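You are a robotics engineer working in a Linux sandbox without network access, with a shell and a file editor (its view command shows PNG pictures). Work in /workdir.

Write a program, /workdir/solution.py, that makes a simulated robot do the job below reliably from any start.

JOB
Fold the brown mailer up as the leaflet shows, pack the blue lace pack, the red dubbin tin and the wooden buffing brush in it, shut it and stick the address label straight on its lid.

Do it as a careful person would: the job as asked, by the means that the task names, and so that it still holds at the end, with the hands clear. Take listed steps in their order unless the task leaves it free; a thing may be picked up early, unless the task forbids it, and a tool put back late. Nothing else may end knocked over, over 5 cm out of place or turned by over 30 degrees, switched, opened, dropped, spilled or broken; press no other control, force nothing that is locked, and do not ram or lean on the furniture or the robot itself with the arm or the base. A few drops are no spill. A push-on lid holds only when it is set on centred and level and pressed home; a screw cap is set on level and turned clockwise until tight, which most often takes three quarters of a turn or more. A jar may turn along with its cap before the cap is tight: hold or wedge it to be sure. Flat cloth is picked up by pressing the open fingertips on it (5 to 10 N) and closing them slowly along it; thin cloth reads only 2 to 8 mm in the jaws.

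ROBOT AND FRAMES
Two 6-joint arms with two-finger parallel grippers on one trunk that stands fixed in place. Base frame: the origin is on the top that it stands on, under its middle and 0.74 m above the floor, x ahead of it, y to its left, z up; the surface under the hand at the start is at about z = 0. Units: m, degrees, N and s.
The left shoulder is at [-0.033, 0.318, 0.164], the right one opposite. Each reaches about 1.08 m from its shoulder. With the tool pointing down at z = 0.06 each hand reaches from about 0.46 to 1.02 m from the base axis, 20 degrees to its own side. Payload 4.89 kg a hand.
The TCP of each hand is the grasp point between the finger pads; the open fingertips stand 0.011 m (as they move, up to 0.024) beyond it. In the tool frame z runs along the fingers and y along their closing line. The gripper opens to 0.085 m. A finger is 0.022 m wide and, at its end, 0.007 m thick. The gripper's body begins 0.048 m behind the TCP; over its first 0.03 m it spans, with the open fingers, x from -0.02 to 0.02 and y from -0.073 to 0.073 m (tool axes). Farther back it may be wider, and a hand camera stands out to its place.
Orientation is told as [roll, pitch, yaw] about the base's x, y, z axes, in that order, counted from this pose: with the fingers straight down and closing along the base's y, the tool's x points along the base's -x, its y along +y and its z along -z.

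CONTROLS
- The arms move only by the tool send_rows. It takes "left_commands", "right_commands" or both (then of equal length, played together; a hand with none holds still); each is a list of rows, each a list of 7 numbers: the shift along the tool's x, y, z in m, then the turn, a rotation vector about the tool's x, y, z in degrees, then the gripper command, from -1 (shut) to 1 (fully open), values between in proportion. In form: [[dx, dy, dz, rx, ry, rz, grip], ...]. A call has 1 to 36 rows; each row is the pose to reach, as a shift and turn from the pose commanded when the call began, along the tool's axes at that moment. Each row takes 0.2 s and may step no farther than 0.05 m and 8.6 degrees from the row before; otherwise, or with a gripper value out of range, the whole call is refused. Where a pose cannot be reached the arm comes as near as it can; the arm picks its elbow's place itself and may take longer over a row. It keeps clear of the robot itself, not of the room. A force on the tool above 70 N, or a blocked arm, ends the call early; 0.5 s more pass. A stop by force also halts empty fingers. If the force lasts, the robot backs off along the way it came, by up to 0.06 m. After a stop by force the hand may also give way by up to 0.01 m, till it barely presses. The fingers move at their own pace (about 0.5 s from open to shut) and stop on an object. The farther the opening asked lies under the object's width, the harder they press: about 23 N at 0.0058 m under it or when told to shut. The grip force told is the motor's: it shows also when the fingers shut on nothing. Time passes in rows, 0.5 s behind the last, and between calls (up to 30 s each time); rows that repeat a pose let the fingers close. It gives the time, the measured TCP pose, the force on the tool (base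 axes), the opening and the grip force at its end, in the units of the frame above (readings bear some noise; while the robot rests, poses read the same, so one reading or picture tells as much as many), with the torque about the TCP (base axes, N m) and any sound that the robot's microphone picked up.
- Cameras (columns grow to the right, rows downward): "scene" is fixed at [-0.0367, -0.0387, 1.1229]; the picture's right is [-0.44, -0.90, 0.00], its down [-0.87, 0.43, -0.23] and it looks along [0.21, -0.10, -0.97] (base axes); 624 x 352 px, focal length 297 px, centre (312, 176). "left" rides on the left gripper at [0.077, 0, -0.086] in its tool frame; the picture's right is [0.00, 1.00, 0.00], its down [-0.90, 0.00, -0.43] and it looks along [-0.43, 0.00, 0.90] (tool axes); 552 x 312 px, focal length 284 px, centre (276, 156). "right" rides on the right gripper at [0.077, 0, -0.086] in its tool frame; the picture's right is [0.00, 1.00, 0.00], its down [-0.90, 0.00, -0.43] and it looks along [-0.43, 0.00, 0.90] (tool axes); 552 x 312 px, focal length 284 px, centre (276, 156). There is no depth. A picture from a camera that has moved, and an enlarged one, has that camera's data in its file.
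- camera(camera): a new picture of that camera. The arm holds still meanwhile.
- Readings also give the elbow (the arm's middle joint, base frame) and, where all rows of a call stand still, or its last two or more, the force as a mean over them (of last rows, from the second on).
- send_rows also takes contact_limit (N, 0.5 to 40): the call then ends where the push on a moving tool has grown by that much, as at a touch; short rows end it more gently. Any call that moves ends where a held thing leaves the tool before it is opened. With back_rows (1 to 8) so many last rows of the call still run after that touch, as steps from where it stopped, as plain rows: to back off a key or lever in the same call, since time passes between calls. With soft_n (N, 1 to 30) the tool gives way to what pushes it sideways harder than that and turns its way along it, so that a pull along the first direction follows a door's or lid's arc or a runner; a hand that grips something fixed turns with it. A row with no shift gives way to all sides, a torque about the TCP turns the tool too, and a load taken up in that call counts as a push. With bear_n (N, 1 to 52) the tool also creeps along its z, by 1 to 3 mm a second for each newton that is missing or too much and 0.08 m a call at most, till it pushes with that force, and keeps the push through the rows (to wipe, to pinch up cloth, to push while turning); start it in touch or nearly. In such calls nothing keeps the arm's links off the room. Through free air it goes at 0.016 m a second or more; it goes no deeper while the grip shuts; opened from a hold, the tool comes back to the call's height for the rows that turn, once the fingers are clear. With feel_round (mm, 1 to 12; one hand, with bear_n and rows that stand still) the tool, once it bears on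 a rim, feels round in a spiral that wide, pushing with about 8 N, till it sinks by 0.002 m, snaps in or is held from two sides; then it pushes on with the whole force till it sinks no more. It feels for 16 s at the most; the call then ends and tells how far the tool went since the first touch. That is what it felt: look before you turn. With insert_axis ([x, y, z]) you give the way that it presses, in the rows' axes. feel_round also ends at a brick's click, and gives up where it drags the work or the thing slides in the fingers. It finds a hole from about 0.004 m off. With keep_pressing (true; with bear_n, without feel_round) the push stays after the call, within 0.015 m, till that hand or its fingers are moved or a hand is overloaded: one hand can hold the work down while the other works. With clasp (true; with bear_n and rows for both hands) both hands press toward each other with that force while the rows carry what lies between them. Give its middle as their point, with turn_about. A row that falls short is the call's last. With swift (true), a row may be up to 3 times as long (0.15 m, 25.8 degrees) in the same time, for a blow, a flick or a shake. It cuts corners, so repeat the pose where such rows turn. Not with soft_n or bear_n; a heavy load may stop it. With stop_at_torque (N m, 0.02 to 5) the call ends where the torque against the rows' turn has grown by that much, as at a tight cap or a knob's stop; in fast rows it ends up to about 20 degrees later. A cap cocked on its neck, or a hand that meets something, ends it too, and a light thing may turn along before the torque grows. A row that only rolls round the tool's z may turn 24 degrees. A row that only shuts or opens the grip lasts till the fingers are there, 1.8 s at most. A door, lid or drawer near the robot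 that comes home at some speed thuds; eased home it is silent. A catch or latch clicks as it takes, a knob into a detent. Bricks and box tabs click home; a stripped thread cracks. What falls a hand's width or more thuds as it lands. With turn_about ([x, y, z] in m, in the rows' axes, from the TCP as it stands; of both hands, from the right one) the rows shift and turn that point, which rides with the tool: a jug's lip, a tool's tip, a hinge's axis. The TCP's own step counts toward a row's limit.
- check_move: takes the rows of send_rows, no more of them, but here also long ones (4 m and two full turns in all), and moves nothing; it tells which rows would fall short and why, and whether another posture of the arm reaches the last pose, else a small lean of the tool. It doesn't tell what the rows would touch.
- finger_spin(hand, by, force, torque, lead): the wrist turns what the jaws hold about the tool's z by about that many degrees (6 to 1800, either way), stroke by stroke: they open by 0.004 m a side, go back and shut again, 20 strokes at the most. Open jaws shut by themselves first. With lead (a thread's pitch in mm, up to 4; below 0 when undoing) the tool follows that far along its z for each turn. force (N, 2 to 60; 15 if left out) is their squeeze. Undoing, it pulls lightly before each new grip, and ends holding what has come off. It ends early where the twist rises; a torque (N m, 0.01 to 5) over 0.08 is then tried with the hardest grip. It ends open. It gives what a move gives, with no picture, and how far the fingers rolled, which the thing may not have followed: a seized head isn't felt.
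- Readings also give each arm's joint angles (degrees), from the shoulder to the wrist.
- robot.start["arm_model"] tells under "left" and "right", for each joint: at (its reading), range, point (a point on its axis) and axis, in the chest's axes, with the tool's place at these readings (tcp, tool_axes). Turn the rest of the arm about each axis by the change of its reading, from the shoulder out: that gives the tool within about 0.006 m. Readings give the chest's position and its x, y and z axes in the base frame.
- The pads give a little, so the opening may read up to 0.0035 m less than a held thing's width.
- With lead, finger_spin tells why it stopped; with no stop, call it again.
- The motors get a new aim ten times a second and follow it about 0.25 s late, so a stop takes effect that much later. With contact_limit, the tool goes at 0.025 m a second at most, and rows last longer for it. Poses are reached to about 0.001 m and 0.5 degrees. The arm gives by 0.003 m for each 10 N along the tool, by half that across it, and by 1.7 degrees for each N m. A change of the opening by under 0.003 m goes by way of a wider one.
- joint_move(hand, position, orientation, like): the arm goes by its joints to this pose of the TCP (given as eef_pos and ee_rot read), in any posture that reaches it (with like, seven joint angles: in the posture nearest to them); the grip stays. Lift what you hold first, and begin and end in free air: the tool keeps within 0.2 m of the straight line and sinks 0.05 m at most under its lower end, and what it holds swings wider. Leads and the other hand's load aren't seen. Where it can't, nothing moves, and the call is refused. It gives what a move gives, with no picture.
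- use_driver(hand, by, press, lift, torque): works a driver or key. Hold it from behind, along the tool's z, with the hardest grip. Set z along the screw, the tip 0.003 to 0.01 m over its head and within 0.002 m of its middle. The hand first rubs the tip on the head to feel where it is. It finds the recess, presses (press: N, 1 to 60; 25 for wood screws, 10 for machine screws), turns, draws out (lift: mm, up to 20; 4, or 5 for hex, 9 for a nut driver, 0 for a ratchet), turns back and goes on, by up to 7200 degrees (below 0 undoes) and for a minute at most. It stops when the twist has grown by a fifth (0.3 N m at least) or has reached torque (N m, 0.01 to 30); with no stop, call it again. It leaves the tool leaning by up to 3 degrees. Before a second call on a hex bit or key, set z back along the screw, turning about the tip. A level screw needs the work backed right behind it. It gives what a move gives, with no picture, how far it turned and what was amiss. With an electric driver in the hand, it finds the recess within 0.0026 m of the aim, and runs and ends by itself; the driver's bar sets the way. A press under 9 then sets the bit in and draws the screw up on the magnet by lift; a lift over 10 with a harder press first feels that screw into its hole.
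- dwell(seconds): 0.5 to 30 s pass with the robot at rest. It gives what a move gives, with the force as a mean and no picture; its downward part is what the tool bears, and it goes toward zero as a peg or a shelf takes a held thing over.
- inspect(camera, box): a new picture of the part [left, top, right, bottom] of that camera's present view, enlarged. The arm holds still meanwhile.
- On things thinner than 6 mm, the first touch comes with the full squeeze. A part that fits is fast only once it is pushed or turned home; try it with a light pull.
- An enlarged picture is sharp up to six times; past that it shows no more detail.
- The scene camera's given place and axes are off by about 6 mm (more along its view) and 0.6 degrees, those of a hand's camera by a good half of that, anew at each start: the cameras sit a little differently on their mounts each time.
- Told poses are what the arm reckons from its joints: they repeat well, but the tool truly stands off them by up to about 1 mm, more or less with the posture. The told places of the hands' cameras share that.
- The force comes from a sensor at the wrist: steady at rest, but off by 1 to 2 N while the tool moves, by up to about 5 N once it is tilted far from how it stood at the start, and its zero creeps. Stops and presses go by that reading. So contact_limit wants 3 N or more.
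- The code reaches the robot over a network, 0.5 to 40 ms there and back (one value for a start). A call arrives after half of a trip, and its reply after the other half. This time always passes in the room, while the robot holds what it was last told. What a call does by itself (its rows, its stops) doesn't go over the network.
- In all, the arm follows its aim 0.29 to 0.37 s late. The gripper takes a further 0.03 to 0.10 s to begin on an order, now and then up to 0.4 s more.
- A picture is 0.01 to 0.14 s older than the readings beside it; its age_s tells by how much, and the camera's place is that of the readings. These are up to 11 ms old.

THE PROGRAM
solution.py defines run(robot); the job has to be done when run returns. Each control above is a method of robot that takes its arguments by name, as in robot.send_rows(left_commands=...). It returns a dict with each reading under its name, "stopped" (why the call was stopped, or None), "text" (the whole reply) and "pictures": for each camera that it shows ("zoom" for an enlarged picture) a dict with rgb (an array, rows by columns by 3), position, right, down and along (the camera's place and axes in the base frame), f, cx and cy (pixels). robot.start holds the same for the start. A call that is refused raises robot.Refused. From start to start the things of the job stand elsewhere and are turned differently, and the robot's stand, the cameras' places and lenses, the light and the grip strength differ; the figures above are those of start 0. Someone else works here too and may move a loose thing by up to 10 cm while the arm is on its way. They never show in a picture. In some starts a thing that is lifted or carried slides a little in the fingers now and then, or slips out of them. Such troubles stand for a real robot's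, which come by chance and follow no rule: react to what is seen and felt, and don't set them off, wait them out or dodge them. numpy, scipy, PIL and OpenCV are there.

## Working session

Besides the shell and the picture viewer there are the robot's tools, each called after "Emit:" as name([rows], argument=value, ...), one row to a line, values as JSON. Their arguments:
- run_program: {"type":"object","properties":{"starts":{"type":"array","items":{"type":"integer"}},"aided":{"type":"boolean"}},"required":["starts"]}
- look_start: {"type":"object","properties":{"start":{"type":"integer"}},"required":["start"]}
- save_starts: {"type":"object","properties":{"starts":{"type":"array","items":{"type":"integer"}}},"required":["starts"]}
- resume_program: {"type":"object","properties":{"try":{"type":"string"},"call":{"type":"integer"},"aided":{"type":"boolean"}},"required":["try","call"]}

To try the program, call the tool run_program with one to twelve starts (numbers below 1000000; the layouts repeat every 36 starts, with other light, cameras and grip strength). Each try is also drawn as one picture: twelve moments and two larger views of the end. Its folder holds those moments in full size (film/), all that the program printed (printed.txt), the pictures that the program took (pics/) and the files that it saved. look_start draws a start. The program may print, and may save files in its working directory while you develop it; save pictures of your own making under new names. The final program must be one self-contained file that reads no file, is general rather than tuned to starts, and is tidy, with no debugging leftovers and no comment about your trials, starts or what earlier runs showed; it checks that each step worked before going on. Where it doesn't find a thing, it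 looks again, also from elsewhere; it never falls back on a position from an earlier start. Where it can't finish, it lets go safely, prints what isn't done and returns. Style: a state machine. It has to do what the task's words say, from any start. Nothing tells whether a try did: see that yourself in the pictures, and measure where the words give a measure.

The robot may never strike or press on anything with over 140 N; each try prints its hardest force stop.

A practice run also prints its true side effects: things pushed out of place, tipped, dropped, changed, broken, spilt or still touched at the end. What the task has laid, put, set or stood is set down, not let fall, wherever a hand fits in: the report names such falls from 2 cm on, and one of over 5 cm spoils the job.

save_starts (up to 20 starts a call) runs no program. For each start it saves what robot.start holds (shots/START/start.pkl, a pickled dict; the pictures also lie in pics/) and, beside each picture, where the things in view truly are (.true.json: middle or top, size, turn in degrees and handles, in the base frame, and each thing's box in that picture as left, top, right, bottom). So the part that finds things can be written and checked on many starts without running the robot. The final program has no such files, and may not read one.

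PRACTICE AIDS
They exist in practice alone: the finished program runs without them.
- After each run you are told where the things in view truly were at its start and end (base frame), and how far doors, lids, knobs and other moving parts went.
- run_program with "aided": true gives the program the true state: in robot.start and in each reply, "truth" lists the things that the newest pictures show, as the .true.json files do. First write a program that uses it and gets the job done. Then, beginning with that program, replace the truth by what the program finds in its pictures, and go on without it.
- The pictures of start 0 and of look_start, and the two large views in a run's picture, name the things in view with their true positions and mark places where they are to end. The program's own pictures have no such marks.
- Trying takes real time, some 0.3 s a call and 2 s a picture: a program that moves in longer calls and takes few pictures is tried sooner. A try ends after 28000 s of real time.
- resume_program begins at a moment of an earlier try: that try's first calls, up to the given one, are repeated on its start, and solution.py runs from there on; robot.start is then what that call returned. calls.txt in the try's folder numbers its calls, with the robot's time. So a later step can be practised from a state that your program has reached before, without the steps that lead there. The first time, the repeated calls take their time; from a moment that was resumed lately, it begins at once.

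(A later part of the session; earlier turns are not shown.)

```bash
cd /workdir && wc -l src/*.py dev/*.py && cat dev/build.sh
```

```text
   224 src/a_geom.py
   116 src/b_mailer.py
   368 src/c_strokes.py
   405 src/d_plan.py
   162 src/e_rig.py
    64 src/f_eyes.py
   266 src/g_job.py
   103 dev/aid.py
    25 dev/cal.py
    54 dev/col.py
     6 dev/d1.py
    12 dev/d2.py
    12 dev/d3.py
    36 dev/diag.py
     4 dev/ed.py
    97 dev/exp.py
    39 dev/fake.py
    80 dev/kin.py
    20 dev/layouts.py
  1708 dev/lib.py
     5 dev/mk_layouts.py
     6 dev/mont.py
    24 dev/ortho.py
    32 dev/t1.py
     2 dev/t_full.py
    16 dev/t_head.py
    13 dev/t_label.py
     1 dev/t_layouts.py
    75 dev/t_rec.py
    13 dev/why_route.py
  3988 total
#!/bin/bash
# build.sh            -> clean solution.py ; build.sh - < test.py -> with dev aids and the test's run()
cd /workdir; cat src/*.py dev/aid.py > dev/lib.py
if [ $# -eq 0 ]; then cat src/*.py > solution.py; else cat dev/lib.py "$@" > solution.py; fi
```

```bash
cd /workdir && cat src/a_geom.py src/b_mailer.py
```

```text
"""Fold the mailer, pack the three goods, shut it and stick the label on.

Lengths are in mm and angles in degrees, except in the calls to the robot.
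The mailer's frame has its origin under the middle of its floor, x to its
right and y toward its lid.
"""
import itertools
import re

import cv2
import numpy as np
from scipy import ndimage, sparse
from scipy.optimize import least_squares
from scipy.sparse.csgraph import dijkstra
from scipy.spatial.transform import Rotation


class Trouble(Exception):
    """A step did not go as it should."""


class Moved(Trouble):
    """A thing is not where it was when the step was planned."""


# --------------------------------------------------------------------------
# Poses
# --------------------------------------------------------------------------

X, Y, Z = np.eye(3)
DOWN = np.diag([-1.0, 1.0, -1.0])
FLIP_X = np.diag([-1.0, 1.0, 1.0, 1.0])
FLIP_Y = np.diag([1.0, -1.0, 1.0, 1.0])


def sin(degrees):
    return np.sin(np.radians(degrees))


def cos(degrees):
    return np.cos(np.radians(degrees))


def atan2(y, x):
    return np.degrees(np.arctan2(y, x))


def wrap(degrees, period=360.0):
    return (degrees + period / 2) % period - period / 2


def norm(v):
    return np.sqrt(np.einsum("...i,...i", v, v))


def heading(degrees):
    return np.array([cos(degrees), sin(degrees), 0.0])


def rot(axis, degrees):
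    """Rotation matrices about one unit axis."""
    cross = np.cross(np.eye(3), axis)
    angle = np.asarray(degrees, float)[..., None, None]
    return np.eye(3) + sin(angle) * cross + (1 - cos(angle)) * (cross @ cross)


def pose(place=(0, 0, 0), axes=np.eye(3)):
    T = np.zeros(np.broadcast_shapes(np.shape(place)[:-1], np.shape(axes)[:-2]) + (4, 4))
    T[..., :3, :3], T[..., :3, 3], T[..., 3, 3] = axes, place, 1
    return T


def lying(x, y, yaw, z=0.0):
    """The pose of something level."""
    return pose(np.stack(np.broadcast_arrays(x, y, z), -1), rot(Z, yaw))


def spot_of(T):
    """x, y and yaw of something level."""
    return np.array([T[0, 3], T[1, 3], atan2(T[1, 0], T[0, 0])])


def hinge(point, axis, degrees):
    """A turn about an axis through a point."""
    R = rot(axis, degrees)
    return pose(point - R @ np.asarray(point, float), R)


inv = np.linalg.inv


def apply(T, points):
    points = np.asarray(points, float)
    if points.ndim == 1:
        return T[..., :3, :3] @ points + T[..., :3, 3]
    return points @ np.swapaxes(T[..., :3, :3], -1, -2) + T[..., None, :3, 3]


def shifted(T, shift):
    return pose(shift) @ T


def turn_between(A, B):
    return Rotation.from_matrix(A[:3, :3].T @ B[:3, :3]).as_rotvec(degrees=True)


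def blend(A, B, share):
    turn = Rotation.from_rotvec(share * turn_between(A, B), degrees=True).as_matrix()
    return pose(A[:3, 3] + share * (B[:3, 3] - A[:3, 3]), A[:3, :3] @ turn)


# --------------------------------------------------------------------------
# The arms
# --------------------------------------------------------------------------

HANDS = ("left", "right")
OTHER = {"left": "right", "right": "left"}
OPEN = 85.0
SHOULDER = np.array([60.0, -420.0, 164.0])  # the left arm mirrors the right one
UPPER_ARM, FOREARM, WRIST_ASIDE, WRIST, HAND = 425.0, 392.0, 134.0, 100.0, 242.0
JOINT_RANGE = np.array([[-165, 165], [-60, 108], [18, 160], [-60, 200], [18, 162], [-171, 171]], float)

# The arm as a chain of balls (radius, place), from its foot to its fingertips.
ARM = ([(66, dict(shoulder=1, up=d)) for d in (-120, -50, 15)]
       + [(60, dict(shoulder=1, aside=d)) for d in (80, 155)]
       + [(52, dict(shoulder=1, aside=138, upper=d)) for d in (75, 145, 215, 285, 355)]
       + [(57, dict(elbow=1, aside=d)) for d in (140, 80, 15)]
       + [(42, dict(elbow=1, fore=d)) for d in (60, 115, 170, 225, 280, 335)]
       + [(42, dict(wrist=1, aside=d)) for d in (-147, -100, -50)]
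       + [(42, dict(wrist=1, ahead=d)) for d in (-8, 45)]
       + [(r, dict(tcp=1, x=x, z=z)) for r, x, z in
          ((42, 0, -262), (42, 0, -235), (41, 0, -205), (40, 0, -175), (40, 0, -140), (39, 0, -105), (34, 0, -72),
           (20, 81, -94), (13, 55, -110), (24, -42, -93))]
       + [ball for s in (1, -1) for ball in
          ((21, dict(tcp=1, y=43 * s, pad=0.24 * s, z=-66)), (22, dict(tcp=1, y=30 * s, pad=0.56 * s, z=-35)),
           (16, dict(tcp=1, y=8 * s, pad=s, tip=1, z=-32)), (12, dict(tcp=1, y=3 * s, pad=s, tip=1, z=-11)))])
ARM_RADII = np.float32([radius for radius, _ in ARM])
ARM_BERTH = np.array([18] * 13 + [6] * 6 + [0] * 23)
FOOT, TRUNK, FOREARM_BALLS = slice(0, 3), slice(0, 10), slice(13, 18)
MOVING, LINKS, WRIST_ON, GRIPPER = slice(3, None), slice(3, 28), slice(19, None), slice(28, None)


def finger_length(gap):
    """How far the fingertips stand beyond the TCP at this opening."""
    return 24.2 - 57 * (0.996 - np.sqrt(1 - (np.asarray(gap) / 114 - 0.0906) ** 2))


def tool(tip, camera, lean=0.0, toward=0.0, gap=0.0):
    """The TCP pose with the fingertips at tip, the camera on the side of the
    heading `camera`, and the hand leaning toward the heading `toward`."""
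    axes = rot(heading(toward + 90), lean) @ rot(Z, camera - 180) @ DOWN
    return pose(np.asarray(tip, float) - finger_length(gap) * axes[:, 2], axes)


def joints(hand, T, slack=0.0):
    """Joint angles for TCP poses; NaN where they are out of range by more than the slack."""
    if hand == "left":
        T = FLIP_Y @ T @ FLIP_Y
    wrist = T[..., :3, 3] - HAND * T[..., :3, 2] - SHOULDER
    with np.errstate(invalid="ignore"):
        out = np.sqrt(wrist[..., 0] ** 2 + wrist[..., 1] ** 2 - WRIST_ASIDE ** 2)
        q1 = wrap(atan2(wrist[..., 1], wrist[..., 0]) - atan2(WRIST_ASIDE, out))
        axes = rot(Z, -q1) @ T[..., :3, :3]
        q5 = np.degrees(np.arccos(-axes[..., 1, 2]))
        pitch = atan2(-axes[..., 0, 2], -axes[..., 2, 2])
        r, h = out - WRIST * cos(pitch), wrist[..., 2] + WRIST * sin(pitch)
        q3 = np.degrees(np.arccos((r * r + h * h - UPPER_ARM ** 2 - FOREARM ** 2) / (2 * UPPER_ARM * FOREARM)))
        q2 = atan2(r, h) - atan2(FOREARM * sin(q3), UPPER_ARM + FOREARM * cos(q3))
        roll = np.swapaxes(rot(Y, pitch) @ rot(X, q5 - 90) @ DOWN, -1, -2) @ axes
        q = np.stack([q1, q2, q3, wrap(q2 + q3 - pitch - 100) + 100, q5, atan2(roll[..., 1, 0], roll[..., 0, 0])], -1)
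        within = ((q > JOINT_RANGE[:, 0] - slack) & (q < JOINT_RANGE[:, 1] + slack)).all(-1) & (out > 70 - 5 * slack)
    return np.where(within[..., None], q, np.nan)


def arm_shape(hand, q, gap):
    """The TCP poses and the middles of the arm's balls at these joint angles."""
    swing = rot(Z, q[..., 0])
    aside = swing @ Y
    upper, fore = swing @ rot(Y, q[..., 1]) @ Z, swing @ rot(Y, q[..., 1] + q[..., 2]) @ Z
    pitched = swing @ rot(Y, q[..., 1] + q[..., 2] - q[..., 3])
    ahead = pitched @ X
    axes = pitched @ rot(X, q[..., 4] - 90) @ DOWN @ rot(Z, q[..., 5])
    elbow = SHOULDER + UPPER_ARM * upper + 7 * aside
    wrist = elbow + FOREARM * fore + 127 * aside
    tcp = wrist + WRIST * ahead + HAND * axes[..., 2]
    half, tip = np.asarray(gap)[..., None] / 2, finger_length(gap)[..., None]
    x, y, z = np.moveaxis(axes, -1, 0)
    parts = dict(shoulder=SHOULDER, elbow=elbow, wrist=wrist, tcp=tcp, up=Z, aside=aside, upper=upper, fore=fore,
                 ahead=ahead, x=x, y=y, z=z, pad=half * y, tip=tip * z)
    weights = np.float32([[place.get(name, 0) for name in parts] for _, place in ARM])
    T, balls = pose(tcp, axes), weights @ np.stack(np.broadcast_arrays(*parts.values()), -2, dtype=np.float32)
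    if hand == "left":
        T, balls = FLIP_Y @ T @ FLIP_Y, balls * np.float32([1, -1, 1])
    return T, balls


def ball_gap(a, a_radii, b, b_radii):
    """The least distance between two sets of balls."""
    gaps = a @ np.swapaxes(-2 * b, -1, -2)
    gaps += np.einsum("...i,...i", a, a)[..., :, None] + 1
    gaps += np.einsum("...i,...i", b, b)[..., None, :]
    np.sqrt(gaps, out=gaps)
    gaps -= np.float32(a_radii[:, None] + b_radii)
    return gaps.min((-1, -2))


def arms_gap(a, b):
    """How far two arms are from where the robot would stop them."""
    return ball_gap(a, ARM_RADII + ARM_BERTH, b, ARM_RADII + ARM_BERTH)


def own_gap(balls):
    """How far an arm is from where the robot would stop it short of itself."""
    return np.minimum(*(ball_gap(balls[..., a, :], ARM_RADII[a], balls[..., b, :], ARM_RADII[b]) - keep
                        for a, b, keep in ((TRUNK, WRIST_ON, 26), (FOREARM_BALLS, GRIPPER, 10))))


def key_balls(hand, keys):
    return arm_shape(hand, joints(hand, np.array([T for T, _ in keys]), 8), np.array([gap for _, gap in keys]))[1]


RESTS = np.array([(swing, -22, 102, 80, 90, 0) for swing in range(-140, 101, 30)], float)
FAR_OFF = np.full((len(ARM), 3), 3000, np.float32)
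SWUNG_AWAY = {hand: arm_shape(hand, RESTS[0], OPEN)[1] for hand in HANDS}


# --------------------------------------------------------------------------
# The mailer
# --------------------------------------------------------------------------

CARD = 3.0
SIDES = {"right": 1, "left": -1}
SIDE_PANELS = ("front ear", "back ear", "outer wall", "wall top", "inner wall")
GOODS = {"lace pack": (42, 90, 17), "dubbin tin": (53, 53, 18), "buffing brush": (34, 100, 19)}
PACKED_AT = {"lace pack": (-61, 4), "dubbin tin": (55, -14), "buffing brush": (-5, 4)}
LABEL, LABEL_AT = (100, 92), (15, 2, 79)


def both_halves(points):
    return points + [(-x, y) for x, y in points[::-1]]


def make_panels():
    """name: (parent, nearest point of its crease, outline) on the flat blank."""
    panels = {
        "floor": (None, None, both_halves([(103.3, -58.9), (103.3, 58.9)])),
        "front wall": ("floor", (0, -58.9), both_halves([(100, -135.5), (100, -58.9)])),
        "back wall": ("floor", (0, 58.9), both_halves([(100, 58.9), (100, 136.1)])),
        "lid": ("back wall", (0, 136.1), both_halves([(93, 136.1), (93, 250.5)])),
        "tuck flap": ("lid", (0, 250.5), both_halves([(88, 250.5), (88, 298), (85, 309.5), (76.5, 318), (65, 321)])),
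    }
    ear = [(100, 61), (151, 61), (154, 65), (154, 117), (130, 131), (100, 133)]
    right = {
        "front ear": ("front wall", 100, [(x, -y) for x, y in ear[::-1]]),
        "back ear": ("back wall", 100, ear),
        "outer wall": ("floor", 103.3, [(103.3, -60), (180.3, -60), (180.3, 60), (103.3, 60)]),
        "wall top": ("outer wall", 180.3, [(180.3, -56.5), (187, -56.5), (187, 56.5), (180.3, 56.5)]),
        "inner wall": ("wall top", 187, [(187, -56.2), (260, -53), (260, 53), (187, 56.2)]),
        "lid wing": ("lid", 92.3, [(92.3, 138), (104, 139), (118, 144), (130, 152), (145, 167), (160, 187),
                                   (160.5, 220), (92.3, 243)]),
    }
    for side, s in SIDES.items():
        for name, (parent, crease, outline) in right.items():
            parent = parent if parent not in right else f"{side} {parent}"
            panels[f"{side} {name}"] = (parent, (s * crease, 0), [(s * x, y) for x, y in outline[::s]])
    return {name: (parent, crease, np.array([(x, y, CARD / 2) for x, y in outline]))
            for name, (parent, crease, outline) in panels.items()}


PANELS = make_panels()


def panel_poses(folds):
    """Where the folds (name: degrees) take each panel of the flat blank."""
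    poses = {}
    for name, (parent, crease, _) in PANELS.items():
        poses[name] = poses.get(parent, np.eye(4))
        if folds.get(name):
            axis = np.sign([crease[1], -crease[0], 0])
            poses[name] = poses[name] @ hinge((*crease, CARD / 2), axis, folds[name])
    return poses


def along_outline(corners, spacing):
    """Points round a polygon, its corners among them."""
    ends = np.roll(corners, -1, 0)
    return np.vstack([np.linspace(a, b, int(norm(b - a) // spacing) + 1, endpoint=False)
                      for a, b in zip(corners, ends)])


def mailer_rim(folds):
    points = np.vstack([apply(T, along_outline(PANELS[name][2], 30)) for name, T in panel_poses(folds).items()])
    return points[np.unique(np.round(points / 12), axis=0, return_index=True)[1]]


class Box:
    """A block between two corners of its own frame."""

    def __init__(self, frame, low, high):
        low, high = np.array(low, float), np.array(high, float)
        self.frame, self.half = frame @ pose((low + high) / 2), np.float32((high - low) / 2)
        self.inward = np.float32(inv(self.frame))

    def corners(self):
        return apply(self.frame, np.array(list(itertools.product((-1, 1), repeat=3))) * self.half)


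def mailer_boxes(frame, shapes):
    """Blocks for the panels under each of these folds, with the sway of an open lid."""
    boxes = {}
    for folds in shapes:
        for sway in (-5, 3, 11) if "back wall" in folds and "lid" not in folds else (0,):
            for name, T in panel_poses({**folds, "back wall": folds.get("back wall", 0) + sway}).items():
                outline = PANELS[name][2]
                boxes[name, T.tobytes()] = Box(frame @ T, outline.min(0) - 1.5 * Z, outline.max(0) + 1.5 * Z)
    return list(boxes.values())


def standing_boxes(shapes):
    return [box for box in mailer_boxes(np.eye(4), shapes) if box.corners()[:, 2].max() > 30]


def box_distance(boxes, points):
    """How far each point is from the nearest block."""
    columns = np.ascontiguousarray(points.reshape(-1, 3).T, np.float32)
    least = np.full(columns.shape[1], np.inf, np.float32)
    for box in boxes:
        local = box.inward[:3, :3] @ columns
        local += box.inward[:3, 3:]
        np.abs(local, out=local)
        local -= box.half[:, None]
        np.maximum(local, 0, out=local)
        local *= local
        np.minimum(least, local.sum(0), out=least)
    return np.sqrt(least).reshape(points.shape[:-1])


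def box_gap(boxes, balls, radii):
    """The least distance between blocks and a set of balls."""
    return (box_distance(boxes, balls) - radii).min(-1)
```

```bash
cd /workdir && cat src/c_strokes.py
```

```text
# --------------------------------------------------------------------------
# What the hands do, in the mailer's frame
# --------------------------------------------------------------------------

class Stroke:
    """One hand's way through a step: named legs, each a list of (pose, finger gap).
    It begins and ends in free air. `bears` lists where it needs the table under it, and
    `fetch` is a stroke in the base frame by which the hand first gets what it brings."""

    def __init__(self, cost=0.0, bears=(), **legs):
        self.cost, self.bears, self.legs = cost, np.reshape(bears, (-1, 3)), legs
        self.hands, self.fetch = HANDS, None

    def after(self, fetch, hand, cost):
        stroke = self.changed(np.eye(4), cost=cost)
        stroke.hands, stroke.fetch = (hand,), fetch
        return stroke

    def keys(self, names=None):
        return [key for name, leg in self.legs.items() if names is None or name in names for key in leg]

    def changed(self, before, after=np.eye(4), cost=0.0):
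        legs = {name: [(before @ T @ after, gap) for T, gap in leg] for name, leg in self.legs.items()}
        return Stroke(self.cost + cost, apply(before, self.bears), **legs)

    def on_side(self, s):
        """This stroke, laid out for the right side, on side s."""
        return self if s > 0 else self.changed(FLIP_X, FLIP_Y)

    def either_way(self, cost=0.0):
        """This stroke, and the same with the camera on the other side."""
        return [self, self.changed(np.eye(4), lying(0, 0, 180), cost)]


class Step:
    """The ways to do a step: strokes for the working hand and, for each job of the
    other hand, its strokes and the legs of the work that it lasts through (None for all).
    `changes` are the folds that the mailer goes through, by (leg, key) of the work."""

    def __init__(self, name, folds, work, changes, cost=0.0, **helps):
        self.name, self.work, self.cost, self.helps = name, work, cost, helps
        shapes = {moment: {**folds, **change} for moment, change in changes.items()}
        self.result = list(changes.values())[-1]
        self.before, self.boxes = standing_boxes([folds]), standing_boxes(shapes.values())
        self.moments = {moment: standing_boxes([shape]) for moment, shape in shapes.items()}
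        self.rims = [mailer_rim(shape) for shape in shapes.values()]


END = ("leave", -1)


def key(tip, camera, lean=0.0, toward=0.0, gap=0.0):
    return tool(tip, camera, lean, toward, gap), gap


def presses(x, y, camera, z=CARD, above=45.0, lean=0.0, toward=0.0, gap=OPEN):
    """Fingertips pressed on the card."""
    tip = np.array([x, y, z]) + bool(lean) * 11 * (sin(lean) * Z - cos(lean) * heading(toward))
    over, near, on = (key(tip + h * Z, camera, lean, toward, gap) for h in (above, 8, 0))
    return Stroke(2 * lean, (x, y, 0), come=[over, near], on=[on], leave=[near, over]).either_way()


def front_pinches(places, roll=0, bears=(), heel=185):
    """The front wall taken from above at these (x, lean along it), to tip the mailer's
    right side up by `roll` about a line that lies `heel` from its middle."""
    strokes = []
    for x, lean in places:
        over, astride, down = (key((x, y, z), 0, lean, 0, 60) for y, z in ((-68, 100), (-68, 60), (-58.9, 44)))
        legs = dict(come=[over, astride, down], shut=[(down[0], 0.0)])
        if roll:
            legs["tip"] = [(hinge((-heel * np.sign(roll), 0, 0), Y, -roll) @ down[0], 0.0)]
        strokes += Stroke(2 * abs(lean), bears, **legs, leave=[astride, over]).either_way()
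    return strokes


def drag_grips(done):
    """The holds by which the mailer can be slid over the table. Pressed fingers take the card along
    when they lean onto their pads, and turn it only from a panel's short edge."""
    if "lid" in done:
        return [presses(0, 0, camera, 78, lean=26, toward=camera + 180, gap=60)[0] for camera in range(0, 360, 90)]
    strokes = front_pinches([(-60, 0), (60, 0)]) if "front wall" in done else []
    for side, s in SIDES.items():
        for name, x, y, camera, gap in (("front wall", 98, -95, 0, 62), ("back wall", 98, 98, 0, 68),
                                        (f"{side} outer wall", 222, -43, 90, 58)):
            if name not in done:
                strokes += [presses(x, y, camera + turn, lean=26, toward=camera + turn + 180, gap=gap)[0].on_side(s)
                            for turn in (0, 180)]
    return strokes


def under_panel(crease, outward, angle, radius, below):
    """A point on the outer side of a panel that is folded up by angle."""
    along, up = cos(angle) * outward + sin(angle) * Z, cos(angle) * Z - sin(angle) * outward
    return np.asarray(crease, float) + radius * along - below * up


def front_wall_steps(folds):
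    """One fingertip lifts the edge a little by friction and hands it over to the flank of the
    other. Both then fold the wall well past upright, so that it springs back to nearly upright."""
    def flanks(first, second):
        """The hand with its two fingers' leading corners at these (y, z)."""
        (y, z), (dy, dz) = np.add(first, second) / 2, np.subtract(first, second)
        turn = rot(Z, atan2(dy, 56)) @ rot(Y, -atan2(dz, 56))
        return pose((55, y, z), turn) @ tool((0, -11, 0), 270, gap=50), 50.0

    def level(y, z):
        return flanks((y, z), (y, z))

    def behind(angle, radius=58):
        return level(*under_panel((0, -58.9, 1.5), -Y, angle, radius, 1.5)[1:])

    edge = -135.5
    stroke = Stroke(
        come=[flanks((edge - 8, z), (edge - 15, z + 1)) for z in (45, 6)],
        on=[flanks((edge - 8, 0), (edge - 15, 1))],
        lift=[flanks((edge + a, za), (edge + b, zb)) for a, za, b, zb in
              ((-5, 0, -12, 1), (5, 0, -2, 1), (5, 0, -2, 1), (5, 4, -2, 1), (5, 9, -2, 1), (5, 9, 5, 1),
               (-1, 9, 7, 1), (0, 9, 8, 9))],
        fold=[level(-58.9 - 70 * cos(a) - 1.5 * sin(a), 75 * sin(a) - 7) for a in (15, 25, 35, 45, 55, 65)]
        + [behind(a) for a in (75, 90, 105, 120, 132, 143)] + [behind(154, 56)],
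        leave=[behind(a) for a in (120, 95, 70, 55)] + [behind(58, 115)])
    work = [s.on_side(side) for side in (1, -1) for s in stroke.either_way()]
    hold = [s for x in (-45, 45) for lean in (0, 18) for s in presses(x, 36, 90, lean=lean, toward=90)]
    return [Step("front wall", folds, work, {("fold", 1): {"front wall": 20}, END: {"front wall": 80}}, hold=(hold, None))]


def behind_lid(toward, x, angle, radius):
    """The shut fingers, leaning toward a heading, with their flank against the outer side of
    the back wall or of what is in line with it."""
    late = min(angle / 60, 1)
    toward, lean = toward + late * (max(toward, 60) - toward), max(40 - angle / 3, 15)
    corner = under_panel((x + late * (40 - x), 58.9, 1.5), Y, angle, radius, 1.5)
    return key(corner + 11 * (cos(lean) * heading(toward) - sin(lean) * Z), toward + 180, lean, toward)


LID_EDGE = ((90, 50, 246), (45, 70, 243), (0, 72, 226))  # heading, x and radius of a finger under it


def lid_lifting_steps(folds):
    """One hand tips the blank, and the other gets under the tuck flap. With the floor held
    down, it then swings the lid and the back wall up as far as the holding hand lets it."""
    work = []
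    for toward, x, radius in LID_EDGE:
        under, gap = behind_lid(toward, x, 4, radius)
        work += Stroke(
            come=[(shifted(under, d * heading(toward) + h * Z), gap) for d, h in ((32, 30), (30, 0), (0, 0))],
            rest=[behind_lid(toward, x, 5, radius)],
            lift=[behind_lid(toward, x, a, min(radius, 246 - a / 6)) for a in (15, 30, 45, 60, 75, 88, 100)],
            leave=[behind_lid(toward, x, a, r) for a, r in ((80, 235), (60, 238), (42, 240), (24, 243), (26, 300))],
        ).either_way()
    floor = [presses(x, -15, 270, above=100, lean=12, toward=270)[0] for x in (-40, 40)]
    changes = {moment: {"back wall": a} for moment, a in
               ((("lift", 0), 15), (("lift", 3), 60), (("lift", 6), 96), (END, 40))}
    return [Step("lift lid", folds, [w.on_side(s) for w in work], changes, floor=(floor, ("rest", "lift", "leave")),
                 tip=(front_pinches([(-45, 0), (45, 0), (-45 * s, -20 * s)], 11 * s,
                                    [(-150 * s, 205, 0), (-200 * s, 0, 0)]), ("come", "rest")))
            for s in (1, -1)]


def back_wall_steps(folds):
    """With a side flap held down, the back wall is swung well past upright."""
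    work = []
    for toward, x, radius in LID_EDGE:
        def at(*places):
            return [behind_lid(toward, x, *place) for place in places]

        low = max(folds["back wall"] - 18, 6)
        work += Stroke(
            come=at((low, 300), (low, radius)),
            fold=at(*[(a, min(radius, 232)) for a in (42, 60, 78, 95) if a > low],
                    (112, 225), (124, 195), (132, 140), (136, 66), (147, 64), (160, 62)),
            leave=at((134, 68), (128, 140), (120, 200), (108, 235), (90, 245), (74, 250), (72, 295)),
        ).either_way()
    hold = [presses(x, y, 0, lean=lean, gap=60)[0].on_side(s) for s in (1, -1)
            for x, y, lean in ((222, 0, 0), (200, 0, 25), (150, -10, 45))]
    changes = {moment: {"back wall": a} for moment, a in ((("fold", -6), 110), (("fold", -1), 140), (END, 81))}
    return [Step("back wall", folds, [w.on_side(s) for w in work for s in (1, -1)], changes, hold=(hold, None))]


def side_steps(folds, side):
    """One hand holds the front wall upright. The other sweeps both ears round with a leaning
    finger, stands the back wall up by its wing, gets under the side flap, raises it, rolls the
    inner wall over with one finger and squeezes it home against the outer wall.
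    Where there is no room for all of it, the ears are done by themselves."""
    def leaning(x, y, z, toward=0):
        return key((x, y, z), toward - 90, 48, toward)

    def ear(end):
        def at(angle, radius, toward):
            half_finger = 11 * abs(cos(angle + toward)) + 5 * abs(sin(angle + toward))
            x, y, _ = (100, 59, 0) + radius * heading(-angle) + (1.5 + half_finger) * heading(90 - angle)
            return leaning(x, end * y, 18, end * toward)

        return [leaning(195, end * 115, 40, end * 15), leaning(146, end * 112, 18, end * 15),
                at(0, 46, 15), at(20, 43, 12), at(45, 36, 5), at(70, 34, 0), at(95, 34, -5), at(120, 34, -15),
                at(145, 36, -25), at(165, 38, -30), at(180, 38, -30), at(180, 38, -30), at(180, 38, -30),
                at(140, 36, -22), at(100, 34, -8), at(60, 36, 0), leaning(185, 0, 40)]

    def raising(angle, radius, lean):
        return key(under_panel((103.3, -10, 1.5), X, angle, radius, 8), 270, lean, 0)

    def rolling(angle, outer):
        x, z = 96.6 - 48 * sin(angle) + 1.5 * cos(angle), 78.5 + 48 * cos(angle) + 1.5 * sin(angle)
        return key(((x + outer) / 2, -6, z), 270, gap=outer - x)

    s, second = SIDES[side], f"{OTHER[side]} inner wall" in folds
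    ears = dict(come=[leaning(205, -115, 60, -15)], ears=ear(-1) + ear(1))
    wall = dict(
        stand=[leaning(*place) for place in ((205, 135, 120), (143, 135, 136), (143, 60, 140), (200, 55, 135))
               if not second],
        beside=[leaning(295, -10, 70), leaning(288, -10, 10)],
        under=[leaning(243, -10, 10), raising(14, 140, 45)],
        lift=[raising(a, 143 - a / 5, 55 - a / 2) for a in (28, 42, 56, 70, 84, 96)],
        roll=[rolling(25, 105), rolling(50, 112), rolling(75, 112), rolling(95, 109)]
        + [rolling(a, 106) for a in (115, 135, 150, 162)] + [key((100, -6, 35), 270, gap=12.5)],
        sink=[key((100, -6, 14), 270, gap=12.5)],
        leave=[key((100, -6, z), 270, gap=35) for z in (14, 110)])
    turned = {f"{side} {name}": 90 for name in SIDE_PANELS[:2]}
    changes = {("lift", k): {**turned, f"{side} outer wall": a} for k, a in ((0, 20), (2, 56), (5, 90))}
    changes[END] = {f"{side} {name}": 90 for name in SIDE_PANELS}
    places = [(-40 * s, 0), (-65 * s, 0), (-45 * s, -20 * s)]
    tip = front_pinches(places, 9 * s, [(-95 * s, 0, 0)], 105) if second else front_pinches(places, 7 * s, [(-200 * s, 0, 0)])
    if all(name in folds for name in turned):
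        stroke = Stroke(bears=(90, 0, 0), come=[leaning(230, 20, 100)], **wall)
        return [Step("side", folds, [stroke.on_side(s)], changes, hold=(tip, None))]
    return [Step("side", folds, [Stroke(bears=(90, 0, 0), **ears, **wall).on_side(s)], changes, hold=(tip, None)),
            Step("side", folds, [Stroke(**ears, leave=[leaning(215, 0, 70)]).on_side(s)], {END: turned}, 400,
                 hold=(front_pinches(places), None))]


def wing_steps(folds, side):
    """One finger sweeps a wing round, and the other backs the lid for the last of the way."""
    def fingers(x, front, back):
        return key((x, (front + back) / 2, 143), 180, 65, 0, back - front)

    def at(angle, back):
        x, y, _ = (92.3, 59, 0) + 45 * heading(-angle) + 1.5 * heading(90 - angle)
        return fingers(x + 4.6, y - 7 * (angle < 90), back)

    stroke = Stroke(
        come=[fingers(195, 95, 125)],
        fold=[fingers(142, 90, 120), at(0, 95), at(30, 85), at(60, 80), at(90, 78), at(115, 74), at(135, 68),
              at(158, 60.5)],
        leave=[at(120, 78), at(85, 80), fingers(135, 15, 80)])
    s = SIDES[side]
    hold = front_pinches([(-30 * s, 0), (-55 * s, 0), (-45 * s, -20 * s)])
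    return [Step("wing", folds, [stroke.on_side(s)], {END: {f"{side} lid wing": 90}}, hold=(hold, None))]


def shutting_steps(folds):
    """The hand creases the tuck flap in a pinch. Astride the lid's corner, one finger then
    guides the flap in behind the front wall while the other brings the lid down."""
    def stroke(x):
        def point(lid, tuck, beyond, off):
            """The point that far beyond the flap's crease, and off the card's outer side."""
            poses = panel_poses({"back wall": 90, "lid": lid, "tuck flap": tuck})
            return apply(poses["tuck flap" if beyond > 0 else "lid"], (x, 250.5 + beyond, -off))

        def pinch(lid, tuck, beyond=32.0, gap=0.0):
            return key(point(lid, tuck, beyond, -1.5), 180, lid + tuck, 270, gap)

        def front_at(tip, lean, gap):
            return key(tip + rot(X, lean) @ Y * gap / 2, 180, lean, 270, gap)

        def astride(lid, tuck, beyond=47.0):
            front = point(lid, tuck, beyond, 0)
            span = point(lid, tuck, -55, 0) - front
            return front_at(front, atan2(span[2], span[1]), norm(span))

        def closing(lid, lean, off=0.0):
            return front_at(point(lid, 0, -55, off) - rot(X, lean) @ Y * 80, lean, 80)

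        return Stroke(
            abs(x),
            come=[pinch(-2, 0, 100, 60)],
            take=[(pinch(-3, 0)[0], 60.0)],
            crease=[pinch(-3, a) for a in (0, 16, 32, 48, 64)],
            ease=[pinch(-3, a) for a in (48, 33)],
            over=[pinch(-3, 33, 85, 30), front_at(point(0, 33, 80, 30), 0, 60), front_at(point(0, 33, 57, 20), -10, 75)],
            guide=[front_at(point(lid, tuck, beyond, off), lean, 75) for lid, tuck, beyond, off, lean in
                   ((2, 36, 56, 5, -10), (8, 58, 54, 2, -10), (14, 78, 53, 0, -10), (26, 90, 51, 0, -5))]
            + [astride(*angles) for angles in 
               ((39, 97), (45, 110), (49, 118), (58, 118), (69, 117, 39))],
            close=[closing(80, 16), closing(90, 12, -3)],
            leave=[closing(90, 12, 55)])

    work = [way for x in (0, -40) for way in stroke(x).either_way()]
    return [Step("shut", folds, [way.on_side(s) for way in work], {END: {"lid": 90, "tuck flap": 90}},
                 hold=([rim_press().on_side(s)], None)) for s in (1, -1)]


def rim_press():
    """Fingertips pressed on the top of a side wall, clear of the lid's way."""
    over, near, on = (key((x, -5, z), 0, 24, 0, gap=70) for x, z in ((135, 125), (106.5, 88), (106.5, 77.5)))
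    return Stroke(0, (90, 0, 0), come=[over, near], on=[on], leave=[near, over])


def goods_grip(name):
    return tool((0, 0, 7), 270, 12, 270, GOODS[name][0])


def goods_picks(name):
    """One of the goods taken across its width, in its own frame. Taken a little askew, it turns into line."""
    grip, wide = goods_grip(name), GOODS[name][0] + 26
    stroke = Stroke(come=[(shifted(grip, 70 * Z), wide), (grip, wide)], lift=[(shifted(grip, 55 * Z), 0.0)])
    if name == "dubbin tin":
        return [stroke.changed(lying(0, 0, turn)) for turn in range(0, 360, 30)]
    return [stroke.changed(lying(0, 0, turn + askew), cost=8 * abs(askew)) for turn in (0, 180) for askew in (0, -12, 12)]


def goods_placing(name):
    """The hand is too wide to stand upright beside a side wall, so there it leans to the middle."""
    width, (x, y) = GOODS[name][0], PACKED_AT[name]
    s = np.sign(x) * (abs(x) > 30)
    down = pose((x, y, CARD + 0.5)) @ hinge((-s * width / 2, 0, 0), Y, -22 * s) @ goods_grip(name)
    over, low = (shifted(down, (-inward * s, -min(y, 5), up)) for inward, up in ((14, 105), (8, 14)))
    return Stroke(bears=(x, y, 0), come=[(over, 0.0), (low, 0.0)], down=[(down, 0.0)],
                  leave=[(T, width + 7) for T in (down, shifted(down, (-5 * s, 0, 18)), over)])


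def label_pinch(aside, camera, bend, rolls=(0, 0, 0), up=0.0):
    """A pinch on the label's free right corner, in the label's frame, with that corner
    bent up and each third of the label's width rolled up."""
    toward = 270 + aside
    T = hinge((0, -LABEL[1] / 6, 0), X, -bend) @ tool((38, -31 - abs(aside) / 12, 0), toward + camera, 90, toward)
    for x, roll in zip(LABEL[0] * np.array([1, -1, -3]) / 6, -np.diff(rolls, append=0)):
        T = hinge((x, 0, 0), Y, -roll) @ T
    return shifted(T, up * Z), 0.0


def label_peel(aside, camera, bend):
    """The label holds fast when pulled flat, so it is peeled off the feeder from one side."""
    pinch, out = label_pinch(aside, camera, bend)[0], heading(270 + aside)
    return Stroke(
        3 * abs(aside) + 2 * bend,
        come=[(shifted(pinch, shift), 40.0) for shift in (45 * out + 15 * Z, 28 * out, 0 * out)],
        peel=[label_pinch(aside, camera, bend + 3, rolls) for rolls in ((18, 0, 0), (18, 20, 0), (18, 30, 30))],
        leave=[label_pinch(aside, camera, bend + 3, (10, 30, 30), 85)])


def label_lay(aside, camera):
    """The label is let down flat but for its pinched corner; then the finger is peeled off the glue."""
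    steep = 50 + abs(aside) / 4
    laid, opening = label_pinch(aside, camera, steep)[0], np.array([0, sin(steep), cos(steep)])
    return Stroke(
        come=[label_pinch(aside, camera, 35, up=100)],
        lay=[label_pinch(aside, camera, 35, up=12), (laid, 0.0)],
        free=[(shifted(laid, opening * gap / 2), gap) for gap in (0.0, 24.0)],
        leave=[(shifted(laid, shift), 24.0) for shift in (12 * opening - (0, 20, -2), (0, -18, 50))])


def label_holds(side, place):
    """Fingertips pressed on the label's side away from its pinched corner."""
    return [stroke.on_side(side).changed(place) for lean, toward in ((0, 0), (20, 90), (20, 180))
            for stroke in presses(-28, 14, toward, 0, 50, lean, toward, 0.0)]


def smoothing_steps(folds):
    """The fingertips dab the label down all over."""
    x, y, z = LABEL_AT
    dabs = [(0, 0), (0, 31), (0, -31), (60, 0), (60, 33), (60, -33)]
    stroke = Stroke(bears=(x, y, 0), come=[key((x, y, z + 50), 90)],
                    dabs=[key((x, y + dy, z), 90, gap=gap) for gap, dy in dabs],
                    leave=[key((x, y, z + 50), 90, gap=60)])
    crosswise = stroke.changed(hinge(LABEL_AT, Z, 90))
    return [Step("smooth", folds, stroke.either_way() + crosswise.either_way(), {END: {"smoothing": True}})]
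```

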